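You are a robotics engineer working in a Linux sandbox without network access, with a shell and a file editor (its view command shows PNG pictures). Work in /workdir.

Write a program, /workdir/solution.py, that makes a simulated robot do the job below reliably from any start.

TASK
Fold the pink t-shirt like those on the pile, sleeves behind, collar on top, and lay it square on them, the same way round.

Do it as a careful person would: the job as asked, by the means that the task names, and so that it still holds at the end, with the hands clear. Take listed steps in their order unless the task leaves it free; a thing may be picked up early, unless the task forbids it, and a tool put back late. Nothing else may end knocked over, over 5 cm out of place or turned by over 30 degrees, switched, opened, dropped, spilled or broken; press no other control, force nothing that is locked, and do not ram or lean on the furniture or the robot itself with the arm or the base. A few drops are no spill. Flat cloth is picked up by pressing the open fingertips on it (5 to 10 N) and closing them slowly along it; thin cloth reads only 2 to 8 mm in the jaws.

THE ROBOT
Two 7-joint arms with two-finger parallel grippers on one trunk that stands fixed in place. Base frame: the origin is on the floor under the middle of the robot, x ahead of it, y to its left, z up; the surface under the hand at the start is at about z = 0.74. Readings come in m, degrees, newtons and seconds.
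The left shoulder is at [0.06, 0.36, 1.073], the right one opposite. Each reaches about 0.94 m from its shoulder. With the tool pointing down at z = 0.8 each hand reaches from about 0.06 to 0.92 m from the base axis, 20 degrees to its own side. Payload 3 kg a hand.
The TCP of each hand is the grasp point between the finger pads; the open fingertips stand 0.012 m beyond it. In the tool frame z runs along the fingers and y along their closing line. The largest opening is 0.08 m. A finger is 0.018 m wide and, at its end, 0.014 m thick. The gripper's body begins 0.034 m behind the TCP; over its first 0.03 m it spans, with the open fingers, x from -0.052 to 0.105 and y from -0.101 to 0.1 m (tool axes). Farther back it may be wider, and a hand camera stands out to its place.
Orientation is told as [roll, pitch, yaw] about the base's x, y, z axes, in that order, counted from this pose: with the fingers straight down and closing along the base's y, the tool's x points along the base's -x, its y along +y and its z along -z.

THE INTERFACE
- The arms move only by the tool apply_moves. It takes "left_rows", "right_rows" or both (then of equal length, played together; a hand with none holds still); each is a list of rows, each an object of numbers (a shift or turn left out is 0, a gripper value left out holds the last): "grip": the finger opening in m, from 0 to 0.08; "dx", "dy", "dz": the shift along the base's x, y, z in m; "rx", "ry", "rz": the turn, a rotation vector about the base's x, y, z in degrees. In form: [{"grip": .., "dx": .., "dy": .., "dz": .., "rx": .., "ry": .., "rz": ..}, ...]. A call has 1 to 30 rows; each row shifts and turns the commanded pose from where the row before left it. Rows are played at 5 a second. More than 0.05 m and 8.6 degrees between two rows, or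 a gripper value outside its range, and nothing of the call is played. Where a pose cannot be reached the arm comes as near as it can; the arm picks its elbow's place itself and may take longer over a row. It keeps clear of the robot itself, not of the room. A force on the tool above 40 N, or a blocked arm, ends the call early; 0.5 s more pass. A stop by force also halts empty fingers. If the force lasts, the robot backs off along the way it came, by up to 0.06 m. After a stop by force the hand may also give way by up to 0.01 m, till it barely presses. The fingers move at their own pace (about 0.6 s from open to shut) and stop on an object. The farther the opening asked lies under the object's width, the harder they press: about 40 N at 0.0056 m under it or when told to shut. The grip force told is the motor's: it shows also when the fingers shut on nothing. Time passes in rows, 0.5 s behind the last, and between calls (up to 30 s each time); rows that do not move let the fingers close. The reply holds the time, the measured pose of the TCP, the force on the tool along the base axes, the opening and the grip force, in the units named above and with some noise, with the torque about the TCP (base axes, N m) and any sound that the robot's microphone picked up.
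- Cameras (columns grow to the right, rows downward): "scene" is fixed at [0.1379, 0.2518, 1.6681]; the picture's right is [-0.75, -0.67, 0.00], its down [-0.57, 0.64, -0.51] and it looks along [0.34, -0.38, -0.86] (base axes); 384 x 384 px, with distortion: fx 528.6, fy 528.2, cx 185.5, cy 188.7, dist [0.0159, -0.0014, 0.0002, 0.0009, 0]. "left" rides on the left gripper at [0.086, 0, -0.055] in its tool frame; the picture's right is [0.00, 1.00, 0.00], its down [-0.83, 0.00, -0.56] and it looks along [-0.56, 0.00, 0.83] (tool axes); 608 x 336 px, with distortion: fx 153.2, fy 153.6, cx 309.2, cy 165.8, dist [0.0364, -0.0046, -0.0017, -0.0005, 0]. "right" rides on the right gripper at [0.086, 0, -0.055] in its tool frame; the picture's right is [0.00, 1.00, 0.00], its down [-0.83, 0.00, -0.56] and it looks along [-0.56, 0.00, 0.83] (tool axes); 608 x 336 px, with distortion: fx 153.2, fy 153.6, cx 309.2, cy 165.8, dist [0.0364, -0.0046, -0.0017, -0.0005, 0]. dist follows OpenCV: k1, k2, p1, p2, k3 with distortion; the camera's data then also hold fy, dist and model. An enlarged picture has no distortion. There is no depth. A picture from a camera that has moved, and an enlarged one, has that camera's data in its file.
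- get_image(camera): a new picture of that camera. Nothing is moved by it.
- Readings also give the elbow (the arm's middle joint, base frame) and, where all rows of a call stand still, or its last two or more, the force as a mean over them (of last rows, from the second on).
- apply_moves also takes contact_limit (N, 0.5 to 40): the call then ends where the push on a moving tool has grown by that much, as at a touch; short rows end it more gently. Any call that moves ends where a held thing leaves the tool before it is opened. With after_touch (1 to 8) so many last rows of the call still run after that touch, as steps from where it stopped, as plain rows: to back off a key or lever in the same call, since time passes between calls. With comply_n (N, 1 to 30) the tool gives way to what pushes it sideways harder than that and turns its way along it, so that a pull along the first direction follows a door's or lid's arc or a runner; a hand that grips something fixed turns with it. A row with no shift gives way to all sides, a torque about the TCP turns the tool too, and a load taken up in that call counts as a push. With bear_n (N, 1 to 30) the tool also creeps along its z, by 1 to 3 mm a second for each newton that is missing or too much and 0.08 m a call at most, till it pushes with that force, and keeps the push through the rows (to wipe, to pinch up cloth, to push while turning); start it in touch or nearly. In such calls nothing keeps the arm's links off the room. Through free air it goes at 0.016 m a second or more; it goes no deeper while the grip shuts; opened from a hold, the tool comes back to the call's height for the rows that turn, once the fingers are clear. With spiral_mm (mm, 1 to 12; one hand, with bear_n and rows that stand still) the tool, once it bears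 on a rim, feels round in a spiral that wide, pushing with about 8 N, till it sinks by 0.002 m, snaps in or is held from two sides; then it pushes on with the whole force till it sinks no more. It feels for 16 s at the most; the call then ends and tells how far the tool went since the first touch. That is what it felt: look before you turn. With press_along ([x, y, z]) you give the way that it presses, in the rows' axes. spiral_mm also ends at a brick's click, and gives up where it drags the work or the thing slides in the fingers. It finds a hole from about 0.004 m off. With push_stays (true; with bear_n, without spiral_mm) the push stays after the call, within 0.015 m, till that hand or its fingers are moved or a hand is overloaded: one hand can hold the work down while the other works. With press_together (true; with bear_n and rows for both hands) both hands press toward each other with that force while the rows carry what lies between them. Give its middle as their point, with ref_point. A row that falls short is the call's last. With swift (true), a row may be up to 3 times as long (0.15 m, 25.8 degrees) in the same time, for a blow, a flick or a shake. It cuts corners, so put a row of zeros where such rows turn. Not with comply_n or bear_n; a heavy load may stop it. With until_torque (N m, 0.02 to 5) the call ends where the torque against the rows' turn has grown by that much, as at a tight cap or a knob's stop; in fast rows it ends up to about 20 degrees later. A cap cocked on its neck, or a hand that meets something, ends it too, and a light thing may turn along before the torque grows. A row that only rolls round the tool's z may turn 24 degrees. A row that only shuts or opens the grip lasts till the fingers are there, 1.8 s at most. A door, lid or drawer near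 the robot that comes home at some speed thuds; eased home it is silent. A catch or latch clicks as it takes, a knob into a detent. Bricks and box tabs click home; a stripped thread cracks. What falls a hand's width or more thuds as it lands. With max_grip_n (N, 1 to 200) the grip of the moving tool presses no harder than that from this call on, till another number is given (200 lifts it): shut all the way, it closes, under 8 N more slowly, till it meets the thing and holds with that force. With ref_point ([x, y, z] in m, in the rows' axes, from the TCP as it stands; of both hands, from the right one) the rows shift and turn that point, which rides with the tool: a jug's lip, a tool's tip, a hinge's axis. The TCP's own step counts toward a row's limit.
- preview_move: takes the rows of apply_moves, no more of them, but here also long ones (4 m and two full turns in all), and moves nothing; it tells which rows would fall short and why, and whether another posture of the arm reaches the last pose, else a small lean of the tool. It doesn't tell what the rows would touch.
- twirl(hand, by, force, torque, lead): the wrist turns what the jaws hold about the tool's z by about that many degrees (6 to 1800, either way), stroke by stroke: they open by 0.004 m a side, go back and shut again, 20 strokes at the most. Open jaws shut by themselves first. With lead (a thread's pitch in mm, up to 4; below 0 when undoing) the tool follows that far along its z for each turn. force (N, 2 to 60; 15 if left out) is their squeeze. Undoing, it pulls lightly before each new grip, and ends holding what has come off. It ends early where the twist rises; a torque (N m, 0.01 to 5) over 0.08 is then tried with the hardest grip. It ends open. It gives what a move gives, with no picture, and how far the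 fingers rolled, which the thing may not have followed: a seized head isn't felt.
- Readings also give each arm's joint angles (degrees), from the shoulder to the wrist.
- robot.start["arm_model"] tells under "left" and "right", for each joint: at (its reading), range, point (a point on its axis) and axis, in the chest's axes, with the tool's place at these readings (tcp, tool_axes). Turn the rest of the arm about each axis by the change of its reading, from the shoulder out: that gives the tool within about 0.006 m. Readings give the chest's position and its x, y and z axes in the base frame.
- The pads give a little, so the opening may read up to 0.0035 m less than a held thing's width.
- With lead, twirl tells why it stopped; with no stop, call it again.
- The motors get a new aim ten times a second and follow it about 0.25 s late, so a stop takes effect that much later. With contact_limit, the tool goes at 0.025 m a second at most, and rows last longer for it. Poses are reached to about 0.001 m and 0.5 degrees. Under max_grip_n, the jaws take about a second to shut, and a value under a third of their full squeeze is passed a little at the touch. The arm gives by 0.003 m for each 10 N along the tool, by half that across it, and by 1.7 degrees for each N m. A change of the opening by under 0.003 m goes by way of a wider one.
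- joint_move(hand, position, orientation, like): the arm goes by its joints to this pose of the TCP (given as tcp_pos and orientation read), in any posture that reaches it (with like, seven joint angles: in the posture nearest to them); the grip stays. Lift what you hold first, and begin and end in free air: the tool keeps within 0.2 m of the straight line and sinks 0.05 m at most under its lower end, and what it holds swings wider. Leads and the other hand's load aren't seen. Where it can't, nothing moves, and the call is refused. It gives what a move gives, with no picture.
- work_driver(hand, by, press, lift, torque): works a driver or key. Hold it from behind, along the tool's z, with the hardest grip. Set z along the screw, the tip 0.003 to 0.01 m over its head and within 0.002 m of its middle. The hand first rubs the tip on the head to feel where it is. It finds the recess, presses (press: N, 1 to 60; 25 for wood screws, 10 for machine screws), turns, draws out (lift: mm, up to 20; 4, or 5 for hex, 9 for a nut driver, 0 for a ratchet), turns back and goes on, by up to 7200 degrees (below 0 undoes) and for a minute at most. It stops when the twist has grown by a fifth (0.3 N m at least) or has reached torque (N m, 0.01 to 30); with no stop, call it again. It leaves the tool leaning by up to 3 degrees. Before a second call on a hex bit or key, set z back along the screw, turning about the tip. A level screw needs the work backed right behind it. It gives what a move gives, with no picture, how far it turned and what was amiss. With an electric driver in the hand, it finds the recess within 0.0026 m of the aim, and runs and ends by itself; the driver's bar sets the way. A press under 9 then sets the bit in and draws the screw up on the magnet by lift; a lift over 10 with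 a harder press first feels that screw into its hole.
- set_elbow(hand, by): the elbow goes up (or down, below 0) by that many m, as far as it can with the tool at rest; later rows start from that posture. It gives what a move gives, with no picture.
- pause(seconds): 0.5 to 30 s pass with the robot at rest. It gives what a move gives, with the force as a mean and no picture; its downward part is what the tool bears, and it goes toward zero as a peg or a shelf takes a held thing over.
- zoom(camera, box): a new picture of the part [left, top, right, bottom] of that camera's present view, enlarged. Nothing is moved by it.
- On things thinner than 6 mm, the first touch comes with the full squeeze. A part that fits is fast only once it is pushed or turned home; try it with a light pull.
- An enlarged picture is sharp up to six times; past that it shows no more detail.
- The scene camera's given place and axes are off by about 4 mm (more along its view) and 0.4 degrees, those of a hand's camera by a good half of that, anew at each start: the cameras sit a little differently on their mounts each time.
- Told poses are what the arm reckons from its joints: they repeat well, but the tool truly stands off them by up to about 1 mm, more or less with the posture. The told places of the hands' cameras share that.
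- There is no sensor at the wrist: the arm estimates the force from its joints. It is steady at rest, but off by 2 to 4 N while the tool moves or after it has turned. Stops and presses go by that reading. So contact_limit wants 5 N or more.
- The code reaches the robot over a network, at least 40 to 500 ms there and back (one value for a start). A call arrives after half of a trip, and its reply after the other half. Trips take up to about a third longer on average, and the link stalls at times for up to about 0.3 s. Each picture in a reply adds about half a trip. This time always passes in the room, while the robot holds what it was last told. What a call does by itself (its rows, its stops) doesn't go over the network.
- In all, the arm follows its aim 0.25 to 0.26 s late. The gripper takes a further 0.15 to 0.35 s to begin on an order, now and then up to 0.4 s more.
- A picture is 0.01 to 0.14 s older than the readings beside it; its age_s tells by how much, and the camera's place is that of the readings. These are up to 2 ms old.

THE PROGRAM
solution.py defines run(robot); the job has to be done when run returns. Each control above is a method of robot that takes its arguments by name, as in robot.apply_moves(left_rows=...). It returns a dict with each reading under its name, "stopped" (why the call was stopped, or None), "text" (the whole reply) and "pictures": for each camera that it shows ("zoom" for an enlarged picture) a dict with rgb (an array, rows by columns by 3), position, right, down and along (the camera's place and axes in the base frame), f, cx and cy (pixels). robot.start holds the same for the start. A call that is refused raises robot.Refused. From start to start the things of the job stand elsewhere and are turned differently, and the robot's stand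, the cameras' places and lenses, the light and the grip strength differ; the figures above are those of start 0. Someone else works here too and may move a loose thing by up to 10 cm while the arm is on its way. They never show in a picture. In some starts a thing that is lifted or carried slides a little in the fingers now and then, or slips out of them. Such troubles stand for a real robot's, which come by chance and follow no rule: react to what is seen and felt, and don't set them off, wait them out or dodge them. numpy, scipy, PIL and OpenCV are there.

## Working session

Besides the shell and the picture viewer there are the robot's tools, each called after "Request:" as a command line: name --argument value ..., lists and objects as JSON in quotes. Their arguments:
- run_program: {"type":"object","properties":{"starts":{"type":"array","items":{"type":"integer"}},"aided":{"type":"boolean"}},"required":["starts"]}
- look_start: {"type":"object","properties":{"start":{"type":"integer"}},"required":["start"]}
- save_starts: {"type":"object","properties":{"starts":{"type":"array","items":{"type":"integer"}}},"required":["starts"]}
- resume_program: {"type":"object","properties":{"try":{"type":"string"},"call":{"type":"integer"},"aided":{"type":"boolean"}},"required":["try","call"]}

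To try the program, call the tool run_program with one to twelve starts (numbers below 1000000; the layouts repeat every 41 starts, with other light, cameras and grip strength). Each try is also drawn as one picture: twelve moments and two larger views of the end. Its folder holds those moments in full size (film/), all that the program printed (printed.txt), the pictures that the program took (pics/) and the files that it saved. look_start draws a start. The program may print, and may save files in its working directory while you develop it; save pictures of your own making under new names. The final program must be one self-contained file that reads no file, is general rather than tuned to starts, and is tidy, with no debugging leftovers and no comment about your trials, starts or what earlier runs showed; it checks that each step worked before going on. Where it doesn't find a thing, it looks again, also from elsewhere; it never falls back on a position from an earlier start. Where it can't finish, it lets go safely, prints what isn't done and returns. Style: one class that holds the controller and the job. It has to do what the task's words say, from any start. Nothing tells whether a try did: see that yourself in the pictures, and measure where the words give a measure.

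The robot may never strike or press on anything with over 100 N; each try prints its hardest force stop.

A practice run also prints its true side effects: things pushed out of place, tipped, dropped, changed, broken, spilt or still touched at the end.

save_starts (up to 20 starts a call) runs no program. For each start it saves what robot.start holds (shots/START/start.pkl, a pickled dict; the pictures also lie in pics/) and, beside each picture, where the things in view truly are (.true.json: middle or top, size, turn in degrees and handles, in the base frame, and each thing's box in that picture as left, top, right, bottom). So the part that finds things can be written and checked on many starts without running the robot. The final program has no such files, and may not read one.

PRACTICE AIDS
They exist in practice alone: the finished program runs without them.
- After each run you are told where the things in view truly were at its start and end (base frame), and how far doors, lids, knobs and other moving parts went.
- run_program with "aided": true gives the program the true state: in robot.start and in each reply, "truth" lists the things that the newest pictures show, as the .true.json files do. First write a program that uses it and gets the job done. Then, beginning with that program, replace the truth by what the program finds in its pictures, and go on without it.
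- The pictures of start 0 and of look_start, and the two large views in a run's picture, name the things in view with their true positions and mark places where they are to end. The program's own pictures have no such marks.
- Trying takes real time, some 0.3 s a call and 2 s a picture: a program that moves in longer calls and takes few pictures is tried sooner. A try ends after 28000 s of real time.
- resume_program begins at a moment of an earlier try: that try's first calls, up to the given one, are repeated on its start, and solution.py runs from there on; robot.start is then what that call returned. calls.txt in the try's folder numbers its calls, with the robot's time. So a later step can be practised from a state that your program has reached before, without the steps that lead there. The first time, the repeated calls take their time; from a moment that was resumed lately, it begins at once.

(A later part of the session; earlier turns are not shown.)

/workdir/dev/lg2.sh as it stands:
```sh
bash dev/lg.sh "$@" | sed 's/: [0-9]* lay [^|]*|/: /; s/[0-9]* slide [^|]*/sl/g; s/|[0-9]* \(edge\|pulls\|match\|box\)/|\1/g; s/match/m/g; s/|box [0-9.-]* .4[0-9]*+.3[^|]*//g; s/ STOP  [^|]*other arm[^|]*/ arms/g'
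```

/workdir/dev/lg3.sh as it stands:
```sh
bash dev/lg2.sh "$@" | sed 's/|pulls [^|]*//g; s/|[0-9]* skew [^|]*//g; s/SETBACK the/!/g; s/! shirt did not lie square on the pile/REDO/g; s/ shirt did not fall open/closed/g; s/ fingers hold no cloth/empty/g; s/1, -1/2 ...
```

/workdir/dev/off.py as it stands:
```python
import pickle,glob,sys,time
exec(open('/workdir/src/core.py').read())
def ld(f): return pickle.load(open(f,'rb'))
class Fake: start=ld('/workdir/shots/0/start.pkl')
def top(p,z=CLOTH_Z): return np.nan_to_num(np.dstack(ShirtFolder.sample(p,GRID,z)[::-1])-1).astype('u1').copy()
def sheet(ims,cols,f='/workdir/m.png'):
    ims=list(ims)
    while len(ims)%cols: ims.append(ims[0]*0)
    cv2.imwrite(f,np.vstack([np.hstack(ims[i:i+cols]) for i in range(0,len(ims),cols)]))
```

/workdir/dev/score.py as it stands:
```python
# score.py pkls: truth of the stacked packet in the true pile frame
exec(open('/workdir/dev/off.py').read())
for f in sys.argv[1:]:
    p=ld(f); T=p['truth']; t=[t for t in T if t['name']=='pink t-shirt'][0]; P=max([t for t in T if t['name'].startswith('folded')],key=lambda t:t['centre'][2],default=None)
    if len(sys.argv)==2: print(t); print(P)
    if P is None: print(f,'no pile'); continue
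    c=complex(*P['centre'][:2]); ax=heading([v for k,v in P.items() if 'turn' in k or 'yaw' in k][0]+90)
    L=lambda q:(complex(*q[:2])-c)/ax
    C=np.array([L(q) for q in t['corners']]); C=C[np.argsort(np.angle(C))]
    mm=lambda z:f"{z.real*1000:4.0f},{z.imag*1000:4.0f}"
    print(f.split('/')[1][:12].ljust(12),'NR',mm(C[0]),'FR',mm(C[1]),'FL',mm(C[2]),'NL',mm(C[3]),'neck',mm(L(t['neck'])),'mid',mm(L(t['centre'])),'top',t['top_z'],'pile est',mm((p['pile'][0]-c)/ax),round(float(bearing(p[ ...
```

View /workdir/m.png

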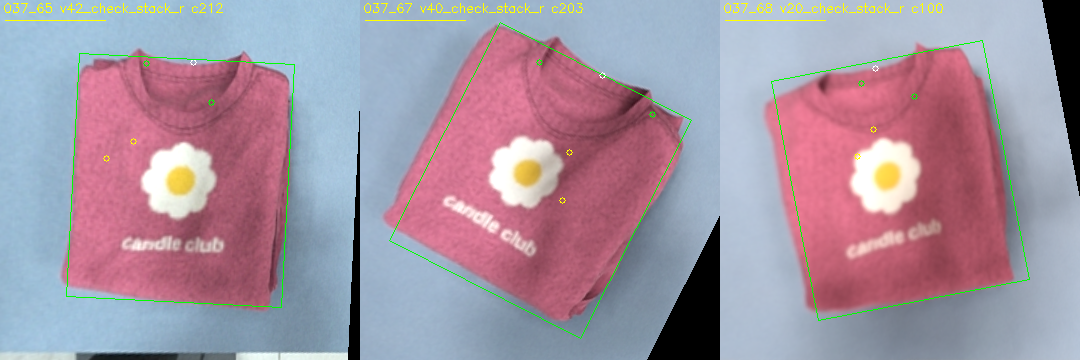

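Request:
run_program --starts '[110,103,104,107,295,108,102,105,106,294,296,109]' --aided true

```text
start 110: the program ran to its end; ended at 493 s after 218 calls; force stops 0; side effects: none; picture: runs/038_start110/film.png
truly, at the start (base frame, m): pink t-shirt middle [0.616, 0.011, 0.765], its own corners (two of the hem, then the upper outer ends) [[0.533, 0.034, 0.742], [0.605, -0.02, 0.754], [0.622, 0.113, 0.741], [0.581, -0.055, 0.741]], the middle of its top edge [0.704, 0.077, 0.743], 19% lying open
truly, at the end (base frame, m): pink t-shirt middle [0.758, 0.074, 0.745], its own corners (two of the hem, then the upper outer ends) [[0.666, -0.201, 0.754], [0.48, 0.044, 0.747], [0.733, 0.258, 0.741], [0.925, -0.014, 0.741]], the middle of its top edge [0.926, 0.21, 0.742], 87% lying open; folded pink t-shirt middle [0.752, -0.408, 0.792], turned -110.0 degrees; folded pink t-shirt middle [0.752, -0.418, 0.771], turned -109.0 degrees; folded pink t-shirt middle [0.76, -0.412, 0.75], turned -112.0 degrees
The shirt is not folded and stacked: the fingers hold no cloth

start 103: the program ran to its end; ended at 254 s after 126 calls; force stops 3, the hardest at 40 N; side effects: none; picture: runs/038_start103/film.png
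truly, at the start (base frame, m): pink t-shirt middle [0.563, 0.059, 0.765], its own corners (two of the hem, then the upper outer ends) [[0.479, 0.074, 0.742], [0.555, 0.027, 0.754], [0.56, 0.161, 0.741], [0.534, -0.01, 0.741]], the middle of its top edge [0.645, 0.133, 0.743], 19% lying open; folded pink t-shirt middle [0.644, -0.366, 0.792], turned -113.0 degrees; folded pink t-shirt middle [0.643, -0.374, 0.771], turned -112.0 degrees; folded pink t-shirt middle [0.651, -0.368, 0.75], turned -114.0 degrees
truly, at the end (base frame, m): pink t-shirt middle [0.641, -0.373, 0.815], its own corners (two of the hem, then the upper outer ends) [[0.761, -0.388, 0.813], [0.715, -0.453, 0.811], [0.647, -0.415, 0.811], [0.656, -0.305, 0.811]], the middle of its top edge [0.754, -0.42, 0.806], 28% lying open; folded pink t-shirt middle [0.636, -0.357, 0.792], turned -114.0 degrees; folded pink t-shirt middle [0.636, -0.365, 0.771], turned -113.0 degrees; folded pink t-shirt middle [0.644, -0.36, 0.75], turned -115.0 degrees

start 104: the program ran to its end; ended at 297 s after 142 calls; force stops 4, the hardest at 40 N; side effects: none; picture: runs/038_start104/film.png
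truly, at the start (base frame, m): pink t-shirt middle [0.617, 0.022, 0.765], its own corners (two of the hem, then the upper outer ends) [[0.532, 0.009, 0.742], [0.62, -0.011, 0.754], [0.581, 0.117, 0.741], [0.612, -0.053, 0.741]], the middle of its top edge [0.671, 0.118, 0.743], 19% lying open; folded pink t-shirt middle [0.728, -0.348, 0.792], turned -79.0 degrees; folded pink t-shirt middle [0.735, -0.348, 0.771], turned -78.0 degrees; folded pink t-shirt middle [0.739, -0.341, 0.75], turned -81.0 degrees
truly, at the end (base frame, m): pink t-shirt middle [0.722, -0.351, 0.813], its own corners (two of the hem, then the upper outer ends) [[0.805, -0.255, 0.804], [0.829, -0.416, 0.811], [0.806, -0.355, 0.808], [0.723, -0.321, 0.808]], the middle of its top edge [0.839, -0.312, 0.801], 31% lying open; folded pink t-shirt middle [0.72, -0.34, 0.792], turned -80.0 degrees; folded pink t-shirt middle [0.727, -0.342, 0.771], turned -79.0 degrees; folded pink t-shirt middle [0.733, -0.335, 0.75], turned -82.0 degrees
The shirt is on the pile, but does not lie square on it.

start 107: the program ran to its end; ended at 270 s after 106 calls; force stops 0; side effects: none; picture: runs/038_start107/film.png
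truly, at the start (base frame, m): pink t-shirt middle [0.626, 0.021, 0.765], its own corners (two of the hem, then the upper outer ends) [[0.547, -0.011, 0.742], [0.637, -0.01, 0.754], [0.569, 0.106, 0.741], [0.639, -0.053, 0.741]], the middle of its top edge [0.656, 0.127, 0.743], 19% lying open; folded pink t-shirt middle [0.639, -0.418, 0.792], turned -90.0 degrees; folded pink t-shirt middle [0.643, -0.424, 0.771], turned -89.0 degrees; folded pink t-shirt middle [0.647, -0.42, 0.75], turned -92.0 degrees
truly, at the end (base frame, m): pink t-shirt middle [0.616, -0.419, 0.815], its own corners (two of the hem, then the upper outer ends) [[0.697, -0.429, 0.812], [0.68, -0.491, 0.816], [0.669, -0.393, 0.815], [0.619, -0.411, 0.807]], the middle of its top edge [0.748, -0.411, 0.803], 28% lying open; folded pink t-shirt middle [0.626, -0.403, 0.792], turned -90.0 degrees; folded pink t-shirt middle [0.631, -0.409, 0.771], turned -89.0 degrees; folded pink t-shirt middle [0.634, -0.405, 0.75], turned -92.0 degrees

start 295: the program ran to its end; ended at 244 s after 107 calls; force stops 0; side effects: none; picture: runs/038_start295/film.png
truly, at the start (base frame, m): pink t-shirt middle [0.621, -0.025, 0.765], its own corners (two of the hem, then the upper outer ends) [[0.535, -0.027, 0.742], [0.619, -0.058, 0.754], [0.597, 0.074, 0.741], [0.606, -0.099, 0.741]], the middle of its top edge [0.686, 0.063, 0.743], 19% lying open; folded pink t-shirt middle [0.72, -0.419, 0.792], turned -66.0 degrees; folded pink t-shirt middle [0.726, -0.424, 0.771], turned -65.0 degrees; folded pink t-shirt middle [0.729, -0.416, 0.75], turned -67.0 degrees
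truly, at the end (base frame, m): pink t-shirt middle [0.704, -0.418, 0.813], its own corners (two of the hem, then the upper outer ends) [[0.791, -0.356, 0.812], [0.824, -0.46, 0.81], [0.744, -0.393, 0.814], [0.675, -0.353, 0.816]], the middle of its top edge [0.813, -0.365, 0.805], 29% lying open; folded pink t-shirt middle [0.7, -0.399, 0.792], turned -68.0 degrees; folded pink t-shirt middle [0.706, -0.405, 0.771], turned -67.0 degrees; folded pink t-shirt middle [0.71, -0.396, 0.75], turned -69.0 degrees

start 108: the program ran to its end; ended at 490 s after 209 calls; force stops 0; side effects: none; picture: runs/038_start108/film.png
truly, at the start (base frame, m): pink t-shirt middle [0.539, 0.007, 0.765], its own corners (two of the hem, then the upper outer ends) [[0.454, 0.018, 0.742], [0.533, -0.026, 0.754], [0.531, 0.108, 0.741], [0.514, -0.064, 0.741]], the middle of its top edge [0.617, 0.084, 0.743], 19% lying open; folded pink t-shirt middle [0.608, -0.239, 0.792], turned -117.0 degrees; folded pink t-shirt middle [0.607, -0.243, 0.771], turned -116.0 degrees; folded pink t-shirt middle [0.615, -0.239, 0.75], turned -119.0 degrees
truly, at the end (base frame, m): pink t-shirt middle [0.753, 0.165, 0.751], its own corners (two of the hem, then the upper outer ends) [[0.771, 0.471, 0.742], [0.578, 0.281, 0.745], [0.692, -0.018, 0.758], [0.672, 0.148, 0.749]], the middle of its top edge [0.823, -0.02, 0.742], 43% lying open; folded pink t-shirt middle [0.608, -0.239, 0.792], turned -117.0 degrees; folded pink t-shirt middle [0.615, -0.239, 0.75], turned -119.0 degrees; folded pink t-shirt middle [0.607, -0.243, 0.771], turned -116.0 degrees
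The shirt is not folded and stacked: the shirt does not slide as it should

start 102: the program ran to its end; ended at 306 s after 119 calls; force stops 0; side effects: none; picture: runs/038_start102/film.png
truly, at the start (base frame, m): pink t-shirt middle [0.494, -0.066, 0.765], its own corners (two of the hem, then the upper outer ends) [[0.409, -0.08, 0.742], [0.497, -0.099, 0.754], [0.458, 0.029, 0.741], [0.49, -0.141, 0.741]], the middle of its top edge [0.547, 0.03, 0.743], 19% lying open; folded pink t-shirt middle [0.472, -0.408, 0.792], turned -69.0 degrees; folded pink t-shirt middle [0.478, -0.413, 0.771], turned -67.0 degrees; folded pink t-shirt middle [0.481, -0.403, 0.75], turned -70.0 degrees
truly, at the end (base frame, m): pink t-shirt middle [0.468, -0.41, 0.815], its own corners (two of the hem, then the upper outer ends) [[0.559, -0.363, 0.815], [0.561, -0.406, 0.811], [0.51, -0.451, 0.81], [0.494, -0.32, 0.817]], the middle of its top edge [0.589, -0.372, 0.8], 27% lying open; folded pink t-shirt middle [0.472, -0.408, 0.792], turned -69.0 degrees; folded pink t-shirt middle [0.478, -0.413, 0.771], turned -67.0 degrees; folded pink t-shirt middle [0.481, -0.403, 0.75], turned -70.0 degrees

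start 105: the program ran to its end; ended at 257 s after 111 calls; force stops 0; side effects: none; picture: runs/038_start105/film.png
truly, at the start (base frame, m): pink t-shirt middle [0.628, 0.028, 0.765], its own corners (two of the hem, then the upper outer ends) [[0.549, 0.063, 0.742], [0.613, -0.001, 0.754], [0.649, 0.128, 0.741], [0.584, -0.032, 0.741]], the middle of its top edge [0.725, 0.08, 0.743], 19% lying open; folded pink t-shirt middle [0.637, -0.356, 0.792], turned -68.0 degrees; folded pink t-shirt middle [0.643, -0.361, 0.771], turned -67.0 degrees; folded pink t-shirt middle [0.647, -0.352, 0.75], turned -70.0 degrees
truly, at the end (base frame, m): pink t-shirt middle [0.633, -0.362, 0.816], its own corners (two of the hem, then the upper outer ends) [[0.723, -0.309, 0.806], [0.715, -0.38, 0.817], [0.662, -0.408, 0.818], [0.648, -0.263, 0.814]], the middle of its top edge [0.751, -0.318, 0.802], 29% lying open; folded pink t-shirt middle [0.637, -0.356, 0.792], turned -68.0 degrees; folded pink t-shirt middle [0.643, -0.361, 0.771], turned -67.0 degrees; folded pink t-shirt middle [0.647, -0.352, 0.75], turned -70.0 degrees

start 106: the program ran to its end; ended at 332 s after 146 calls; force stops 0; side effects: none; picture: runs/038_start106/film.png
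truly, at the start (base frame, m): pink t-shirt middle [0.49, 0.01, 0.765], its own corners (two of the hem, then the upper outer ends) [[0.407, 0.031, 0.742], [0.48, -0.022, 0.754], [0.493, 0.112, 0.741], [0.457, -0.057, 0.741]], the middle of its top edge [0.576, 0.078, 0.743], 19% lying open; folded pink t-shirt middle [0.425, -0.224, 0.792], turned -92.0 degrees; folded pink t-shirt middle [0.427, -0.231, 0.771], turned -91.0 degrees; folded pink t-shirt middle [0.433, -0.228, 0.75], turned -93.0 degrees
truly, at the end (base frame, m): pink t-shirt middle [0.424, -0.236, 0.814], its own corners (two of the hem, then the upper outer ends) [[0.524, -0.23, 0.806], [0.505, -0.299, 0.806], [0.51, -0.255, 0.806], [0.416, -0.231, 0.807]], the middle of its top edge [0.561, -0.216, 0.809], 30% lying open; folded pink t-shirt middle [0.425, -0.224, 0.792], turned -92.0 degrees; folded pink t-shirt middle [0.427, -0.231, 0.771], turned -91.0 degrees; folded pink t-shirt middle [0.433, -0.228, 0.75], turned -93.0 degrees

start 294: the program ran to its end; ended at 490 s after 206 calls; force stops 0; side effects: none; picture: runs/038_start294/film.png
truly, at the start (base frame, m): pink t-shirt middle [0.408, 0.096, 0.765], its own corners (two of the hem, then the upper outer ends) [[0.324, 0.077, 0.742], [0.413, 0.063, 0.754], [0.364, 0.188, 0.741], [0.408, 0.021, 0.741]], the middle of its top edge [0.453, 0.196, 0.743], 19% lying open; folded pink t-shirt middle [0.41, -0.244, 0.792], turned -104.0 degrees; folded pink t-shirt middle [0.41, -0.259, 0.771], turned -103.0 degrees; folded pink t-shirt middle [0.417, -0.252, 0.75], turned -105.0 degrees
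truly, at the end (base frame, m): pink t-shirt middle [0.532, 0.24, 0.749], its own corners (two of the hem, then the upper outer ends) [[0.473, 0.006, 0.766], [0.419, 0.05, 0.758], [0.626, 0.292, 0.749], [0.521, 0.347, 0.762]], the middle of its top edge [0.616, 0.437, 0.742], 50% lying open; folded pink t-shirt middle [0.41, -0.244, 0.792], turned -104.0 degrees; folded pink t-shirt middle [0.41, -0.259, 0.771], turned -103.0 degrees; folded pink t-shirt middle [0.417, -0.252, 0.75], turned -105.0 degrees
The shirt is not folded and stacked: the shirt did not fall open

start 296: the program ran to its end; ended at 423 s after 185 calls; force stops 0; side effects: none; picture: runs/038_start296/film.png
truly, at the start (base frame, m): pink t-shirt middle [0.559, 0.173, 0.765], its own corners (two of the hem, then the upper outer ends) [[0.475, 0.159, 0.742], [0.563, 0.141, 0.754], [0.521, 0.268, 0.741], [0.556, 0.099, 0.741]], the middle of its top edge [0.611, 0.27, 0.743], 19% lying open; folded pink t-shirt middle [0.558, -0.197, 0.792], turned -77.0 degrees; folded pink t-shirt middle [0.564, -0.197, 0.771], turned -76.0 degrees; folded pink t-shirt middle [0.569, -0.19, 0.75], turned -79.0 degrees
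truly, at the end (base frame, m): pink t-shirt middle [0.551, -0.206, 0.815], its own corners (two of the hem, then the upper outer ends) [[0.647, -0.147, 0.807], [0.638, -0.223, 0.816], [0.613, -0.249, 0.813], [0.582, -0.233, 0.824]], the middle of its top edge [0.679, -0.171, 0.801], 28% lying open; folded pink t-shirt middle [0.558, -0.197, 0.792], turned -77.0 degrees; folded pink t-shirt middle [0.564, -0.197, 0.771], turned -76.0 degrees; folded pink t-shirt middle [0.569, -0.19, 0.75], turned -79.0 degrees

start 109: the program ran to its end; ended at 344 s after 140 calls; force stops 0; side effects: none; picture: runs/038_start109/film.png
truly, at the start (base frame, m): pink t-shirt middle [0.508, 0.052, 0.765], its own corners (two of the hem, then the upper outer ends) [[0.423, 0.04, 0.742], [0.511, 0.019, 0.754], [0.473, 0.148, 0.741], [0.502, -0.023, 0.741]], the middle of its top edge [0.563, 0.147, 0.743], 19% lying open; folded pink t-shirt middle [0.447, -0.352, 0.792], turned -80.0 degrees; folded pink t-shirt middle [0.453, -0.352, 0.771], turned -79.0 degrees; folded pink t-shirt middle [0.458, -0.345, 0.75], turned -81.0 degrees
truly, at the end (base frame, m): pink t-shirt middle [0.451, -0.356, 0.814], its own corners (two of the hem, then the upper outer ends) [[0.567, -0.293, 0.808], [0.515, -0.353, 0.815], [0.51, -0.371, 0.824], [0.505, -0.386, 0.828]], the middle of its top edge [0.569, -0.313, 0.808], 29% lying open; folded pink t-shirt middle [0.447, -0.352, 0.792], turned -80.0 degrees; folded pink t-shirt middle [0.453, -0.352, 0.771], turned -79.0 degrees; folded pink t-shirt middle [0.458, -0.345, 0.75], turned -81.0 degrees
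```

```bash
cd /workdir; cp src/core.py src/core_038.py; cat > dev/lg4.sh <<'E'
bash dev/lg3.sh "$@" | sed "s/ STOP  \[[^|]*/ reach/g; s/ lay [^|]* O|/ O|/g; s/|[0-9]* lay [^|]*//g; s/|[0-9]* unwind \(.\)[^|]*/|u\1/g; s/ take / /g; s/|[0-9]* \(bear\|moved\) [^|]*//g" | cut -c1-1600
E
bash dev/lg4.sh 038;  grep "moved\|bear" runs/038_*/log.txt | sed 's/ l:.* r:/ /; s/runs.038_start//; s/.log.txt//; s/ q\[[^]]*\]//; s/ o=.*//' | cut -c1-130
```

```text
== 102: 52 side|m .941 2 .006 57|82 FORCED h|sl|m .932 2 .006 55|99 hem|m .899 2 .003 1|sl|box 40 .482+.431j .807|m .911 2 .004 37|m .937 -1, .008 36|sl|m .943 -1, .007 51|box 51 .481+.195j .949|sl|box 178 .482+.197j .945|box -1 .247+.199j .896 .008-.019j|ur|305 stack .006 .007-.008j .415 [.006 .003 .002 .002]|
== 103: 48 m .82 -1, .024 -93.0|48 side|m .945 2 .005 60|m .957 -1, .004 60|box 61 .488+.199j .945|sl|box 165 .495+.199j .934|box -18 .23+.204j .904 .014+.001j|168 STOP row 5 right hand: the force on the tool passed its limit at 40 N the readings are from after the []|170 pile slid -.094+.087j|box -18 .23+.203j .904 .014+.001j|180 STOP row 5 right hand: the force on the tool passed its limit at 40 N the readings are from after the []|181 pile slid -.091+.084j|box -18 .23+.203j .902 .014+.001j|193 STOP row 7 right hand: the force on the tool passed its limit at 40 N the readings are from after the []|194 pile slid -.089+.082j|box -18 .23+.203j .902 .014+.001j|208 pile slid -.084+.076j|box -18 .23+.203j .903 .015+.001j|242 stack .013 .003-.005j 3.015 [ .009 -.013 -.008  .013]|252 pile slid .062-.068j|254 stack .012 .003-.005j 2.224 [ .007 -.007 -.01   .012]|
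== 104: 50 side|m .942 2 .007 73|m .941 -1, .006 72|sl|m .947 -1, .007 78|box 81 .483+.204j .912|sl|box 171 .489+.207j .907|box -10 .249+.217j .87 .016-.008j|192 STOP row 3 right hand: the force on the tool passed its limit at 40 N the readings are from after the []|193 pile slid -.067+.051j|box -10 .249+.217j .87 .016-.008j|207 STOP row 4 right hand: the force on the tool passed its limit at 40 N the readings are from after the []|208 pile slid -.065+.05j|box -10 .249+.218j .869 .016-.008j|221 STOP row 4 right hand: the force on the tool passed its limit at 40 N the readings are from after the []|222 pile slid -.062+.047j|box -10 .249+.217j .87 .016-.008j|236 STOP row 6 right hand: the force on the tool passed its limit at 40 N the readings are from after the []|238 pile slid -.06+.045j|box -10 .249+.218j .868 .016-.008j|253 pile slid -.053+.04j|box -10 .249+.218j .869 .016-.008j|284 stack .029 .003+.003j 1.117 [ .007 -.005  .014  .021]|294 pile slid .05-.044j|296 stack .027 .003+.003j -1.746 [ .005 -.002  .017  .015]|
== 105: 46 side|m .93 2 .003 75|72 FORCED h|72 hem|m .906 2 .007 |sl|box 41 .484+.422j .821|m .887 2 .005 36|m .931 -1, .01 33|sl|m .932 -1, .008 70|box 71 .481+.209j .934|sl|box 168 .486+.206j .943|box -12 .251+.21j .89 .014-.009j|ur|256 stack .007 .004+.003j 1.348 [ .002 -.004  .007 -.003]|
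== 106: 51 side|m .942 2 .005 64|m .957 -1, .006 64|98 FORCED 1|sl|m .954 -1, .006 64|111 side|m .883 2 .013 67 True|sl|m .889 2 .014 64 True|154 side|ul|m .901 2 .009 69|m .955 -1, .006 69|box 69 .472+.208j .941|sl|box 151 .479+.211j .93|255 !empty|box 150 .481+.214j .928|sl|box -179 .483+.213j .932|box  .248+.217j .907 .003+0j|332 stack .021 -.003+.002j 7.327 [ .018 -.005  .003  .021]|
== 107: 52 side|m .941 2 .005 73|m .964 -1, .005 73|sl|m .965 -1, .005 88|box 87 .478+.199j .939|sl|box 162 .485+.198j .94|box -21 .25+.201j .92 .02+.001j|216 pile slid -.068+.066j|box -21 .25+.201j .918 .019+.002j|255 stack .007 .003+.005j 3.146 [ .004 -.001 -.003  .006]|267 pile slid .041-.045j|269 stack .003 .003+.005j -1.43 [ .003  .003  .001 -.001]|
== 108: 56 side|m .95 2 .007 69|84 FORCED h|sl|m .928 2 .006 61|101 hem|m .906 2 .004 -12|sl|m .867 2 .006 30|sl|m .9 2 .006 30|sl|box 42 .481+.422j .804|m .894 2 .014 42|sl|m .911 2 .006 36|209 ! shirt does notsl|box 42 .479+.451j .78|m .911 2 .006 37|216 ! shirt does notsl|box 42 .478+.452j .78|m .915 2 .005 39|223 ! shirt does notsl|270 O|sl|300 side|m .927 2 .006 -93 True|sl|m .919 2 .009 -151 True|346 side|ul|m .889 2 .021 -94|sl|m .879 2 .018 -40|397 hem|m .884 2 .009 -10|466 O|sl|
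== 109: 51 side|m .933 2 .005 52|m .94 -1, .005 52|box 52 .489+.204j .922|122 FORCED s|ul|158 O|169 corners|m .93 2 .006 -76|m .909 1, .009 -76|sl|m .906 1, .009 -78|box -73 .497+.191j .939|sl|box -155 .497+.192j .935|box 26 .246+.202j .891 .004+.005j|344 stack .01 -.003+.013j 3.695 [.007 .    .006 .01 ]|
== 110: 33 !empty|42 reach|79 O|90 side|sl|133 side|m .848 2 .025 -76|sl|m .85 2 .026 -42|176 hem|m .895 2 .015 3|sl|m .88 2 .012 -24|226 side|ul|m .883 2 .012 7|256 hem|ur|m .879 2 .013 4|sl|m .878 2 .011 -25|ul|338 O|351 side|m .955 2 .006 -72 True|sl|m .819 2 1.011 -63 True|394 side|m .873 2 .019 -75|sl|m .876 2 .019 -37|441 hem|ur|m .905 2 .009 3|sl|
== 294: 50 m .823 -1, .03 -94.5|50 FORCED o|ul|83 O|96 corners|m .936 2 .005 -85 True|sl|m .941 2 .006 -99 True|142 side|m .942 2 .004 -136|m .925 1, .006 -132|sl|m .936 1, .007 -132|box -133 .483+.22j .875|sl|box -170 .482+.219j .882|sl|256 slide1 -.025-.06j -22.5 .003 .01 goal -.025-.06j -22.5 .003|box 178 .472+.225j .874|sl|box 164 .476+.224j .88|box -14 .246+.244j .788 .024+.02j|333 !closed|ul|386 O|399 corners|m .956 2 .009 58|m .924 -1, .009 57|sl|m .927 -1, .01 64|
== 295: 51 m .804 -1, .025 -96.0|51 side|m .935 2 .005 73|m .939 -1, .004 73|sl|m .94 -1, .005 88|box 90 .487+.202j .945|sl|box 164 .492+.202j .951|box -20 .248+.204j .922 .011-0j|193 pile slid -.064+.056j|box -20 .247+.204j .92 .011-0j|ur|231 stack .02 -.003+.002j -.886 [ .003  .    -.004  .02 ]|242 pile slid .047-.043j|244 stack .014 -.003+.002j -6.284 [-.006  .007  .004 -.001]|
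== 296: 48 m .836 -1, .021 -94.5|48 FORCED o|ul|84 O|sl|110 side|174 O|sl|201 side|m .926 2 .003 -114 True|sl|m .923 2 .007 -148 True|252 side|ul|m .937 2 .004 -117|m .936 1, .005 -115|box -115 .479+.204j .924|sl|box -165 .479+.195j .941|sl|346 slide1 -.02j -22.5 .003 .01 goal -.04j -30.0 .005|box -178 .472+.209j .922|359 slide1 -.037+0j -15.0 .007 .01 goal -.037+0j -15.0 .007|box 174 .48+.2j .944|box -6 .245+.205j .894 .001-.002j|423 stack .008 -.001+.002j .885 [ .008 -.003 -.007  .003]|
103:[74 t=166 w=1325] bear [0.6432,-0.3701,0.8109] [0,0,67] F[-1,0,4]
103:[75 t=167 w=1329] bear [0.6433,-0.3701,0.8089] [0,0,67] F[-4,0,9]
103:[76 t=168 w=1333] moved [0.6288,-0.3582,0.8103] [0,0,67] F[0,1,-2]
103:[83 t=178 w=1347] bear [0.6415,-0.3664,0.8109] [0,0,67] F[0,0,3]
103:[84 t=179 w=1351] bear [0.6414,-0.3663,0.8092] [0,0,67] F[-1,-1,8]
103:[85 t=180 w=1355] moved [0.6272,-0.3542,0.8102] [0,0,67] F[-1,0,4]
103:[92 t=190 w=1369] bear [0.64,-0.3642,0.8112] [0,0,67] F[1,0,3]
103:[93 t=191 w=1374] bear [0.6398,-0.3642,0.809] [0,0,67] F[-1,0,10]
103:[94 t=193 w=1380] moved [0.6143,-0.3398,0.8104] [0,0,67] F[0,-1,3]
103:[101 t=202 w=1398] bear [0.6363,-0.3562,0.8121] [0,0,67] F[0,1,2]
103:[102 t=203 w=1404] bear [0.636,-0.3559,0.8094] [0,0,67] F[-3,0,9]
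103:[103 t=207 w=1419] moved [0.5537,-0.2811,0.8087] [0,0,67] F[2,-4,12]
103:[121 t=247 w=1832] bear [0.5825,-0.3019,0.8203] [0,0,66] F[-1,-1,5]
103:[122 t=248 w=1857] bear [0.583,-0.3018,0.8191] [0,0,66] F[-4,-2,16]
103:[123 t=251 w=1931] moved [0.6452,-0.3675,0.819] [0,0,66] F[-6,6,15]
104:[81 t=190 w=1520] bear [0.7265,-0.3503,0.8117] [0,0,102] F[-1,-1,3]
104:[82 t=191 w=1524] bear [0.7268,-0.3503,0.8091] [0,0,102] F[-1,-1,9]
104:[83 t=192 w=1527] moved [0.7234,-0.3478,0.8105] [0,0,102] F[-1,0,4]
104:[90 t=204 w=1547] bear [0.725,-0.3485,0.8113] [0,0,102] F[1,0,3]
104:[91 t=205 w=1551] bear [0.7251,-0.3483,0.8093] [0,0,102] F[-1,0,8]
104:[92 t=207 w=1556] moved [0.7141,-0.3392,0.8109] [0,0,102] F[-1,0,5]
104:[99 t=218 w=1576] bear [0.7234,-0.345,0.8111] [0,0,102] F[0,-2,4]
104:[100 t=220 w=1581] bear [0.7234,-0.3448,0.8095] [0,0,102] F[0,-1,8]
104:[101 t=221 w=1586] moved [0.7139,-0.3381,0.8104] [0,0,102] F[-1,0,3]
104:[108 t=233 w=1604] bear [0.7211,-0.3424,0.8122] [0,0,102] F[0,1,3]
104:[109 t=235 w=1609] bear [0.7211,-0.3423,0.8093] [0,0,102] F[-3,0,10]
104:[110 t=236 w=1614] moved [0.7001,-0.3276,0.8107] [0,0,102] F[-1,0,2]
104:[117 t=248 w=1630] bear [0.715,-0.3373,0.8107] [0,0,102] F[-1,0,4]
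104:[118 t=249 w=1633] bear [0.7149,-0.337,0.8094] [0,0,102] F[-3,0,9]
104:[119 t=252 w=1639] moved [0.6653,-0.2994,0.8087] [0,0,102] F[2,-3,10]
104:[137 t=289 w=2074] bear [0.6768,-0.3057,0.8205] [0,0,101] F[0,2,6]
104:[138 t=291 w=2107] bear [0.6775,-0.3056,0.8198] [0,0,101] F[-2,1,14]
104:[139 t=293 w=2174] moved [0.7272,-0.348,0.8192] [0,0,101] F[-3,5,13]
107:[81 t=210 w=1622] bear [0.6342,-0.4268,0.811] [0,0,91] F[-1,0,4]
107:[82 t=212 w=1626] bear [0.6343,-0.4266,0.8092] [0,0,91] F[-2,1,8]
107:[83 t=215 w=1636] moved [0.5674,-0.3629,0.8088] [0,0,91] F[2,-3,11]
107:[101 t=262 w=2291] bear [0.5937,-0.382,0.8222] [0,0,90] F[-2,2,5]
107:[102 t=263 w=2325] bear [0.5938,-0.3819,0.8207] [0,0,90] F[-2,1,13]
107:[103 t=266 w=2397] moved [0.6346,-0.425,0.8203] [0,0,90] F[-4,6,14]
295:[81 t=188 w=1474] bear [0.7182,-0.4198,0.8112] [0,0,115] F[1,0,3]
295:[82 t=189 w=1479] bear [0.7183,-0.4199,0.8094] [0,0,115] F[0,-1,8]
295:[83 t=192 w=1488] moved [0.6558,-0.366,0.8091] [0,0,115] F[5,-3,11]
295:[102 t=237 w=1927] bear [0.6713,-0.3765,0.822] [0,0,114] F[-2,0,6]
295:[103 t=238 w=1967] bear [0.6715,-0.3766,0.821] [0,0,114] F[-3,0,14]
295:[104 t=240 w=2056] moved [0.7197,-0.4182,0.8196] [-1,0,114] F[-6,4,14]
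```

```bash
cd /workdir && python dev/score.py runs/038*/*check_stack*pkl; python dev/big.py 5 0.34 0.0011 $(for f in runs/038*/*check_stack*pkl; do echo $f@0.815; done); cp m.png m1.png;  python dev/big.py 8 0.75 0.0039 runs/038_start110/*survey_l.pkl runs/038_start108/*survey_l.pkl
```

```text
038_start102 NR -118, -94 FR  117, -98 FL  107, 110 NL -113,  91 neck  122,  -8 mid   -4,  -0 top 0.836 pile est    1,   0 0.0
038_start103 NR -103,-107 FR  119,-121 FL  130,  77 NL -100,  94 neck  127,  -7 mid    7, -11 top 0.843 pile est    2,  -3 0.0
038_start103 NR -101,-106 FR  123,-123 FL  131,  76 NL  -91,  96 neck  133, -10 mid   11, -13 top 0.841 pile est   12,  -7 0.0
038_start104 NR -108,-107 FR  114,-134 FL   97, 113 NL -117, 100 neck  118,  12 mid   -2,  -9 top 0.832 pile est   -1,  -2 1.0
038_start104 NR -108,-108 FR  113,-136 FL   98, 112 NL -112,  99 neck  122,   7 mid    0, -11 top 0.833 pile est    5,  -9 1.0
038_start105 NR -111,-103 FR  116,-104 FL  100, 114 NL -117,  92 neck  120,  -7 mid   -6,  -4 top 0.836 pile est    1,  -6 0.0
038_start106 NR -111,-108 FR  111,-137 FL  133,  55 NL -102,  88 neck  136,  13 mid   -1, -12 top 0.839 pile est    3,  -6 -2.0
038_start107 NR -127,-110 FR  109,-103 FL   95, 100 NL -124,  90 neck  108,   2 mid  -18,  -9 top 0.839 pile est   -4,  -9 1.0
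038_start107 NR -121,-113 FR  117,-110 FL  106,  89 NL -108,  84 neck  122,  -8 mid  -10, -16 top 0.841 pile est    8, -22 0.0
038_start109 NR -114, -90 FR  109,-119 FL  107, 116 NL -110,  92 neck  127,  17 mid    3,  -5 top 0.835 pile est    1,  -1 0.0
038_start295 NR -122,-107 FR  105,-111 FL   97, 104 NL -119,  95 neck  111,   5 mid  -10,  -9 top 0.835 pile est   -2,  -1 1.0
038_start295 NR -118,-115 FR  112,-124 FL  103,  91 NL -103,  86 neck  118, -11 mid   -3, -19 top 0.841 pile est   11, -25 2.0
038_start296 NR -119,-105 FR  116, -90 FL  106,  96 NL -120,  94 neck  124,  -2 mid   -9,  -7 top 0.836 pile est   -4,  -3 0.0
```

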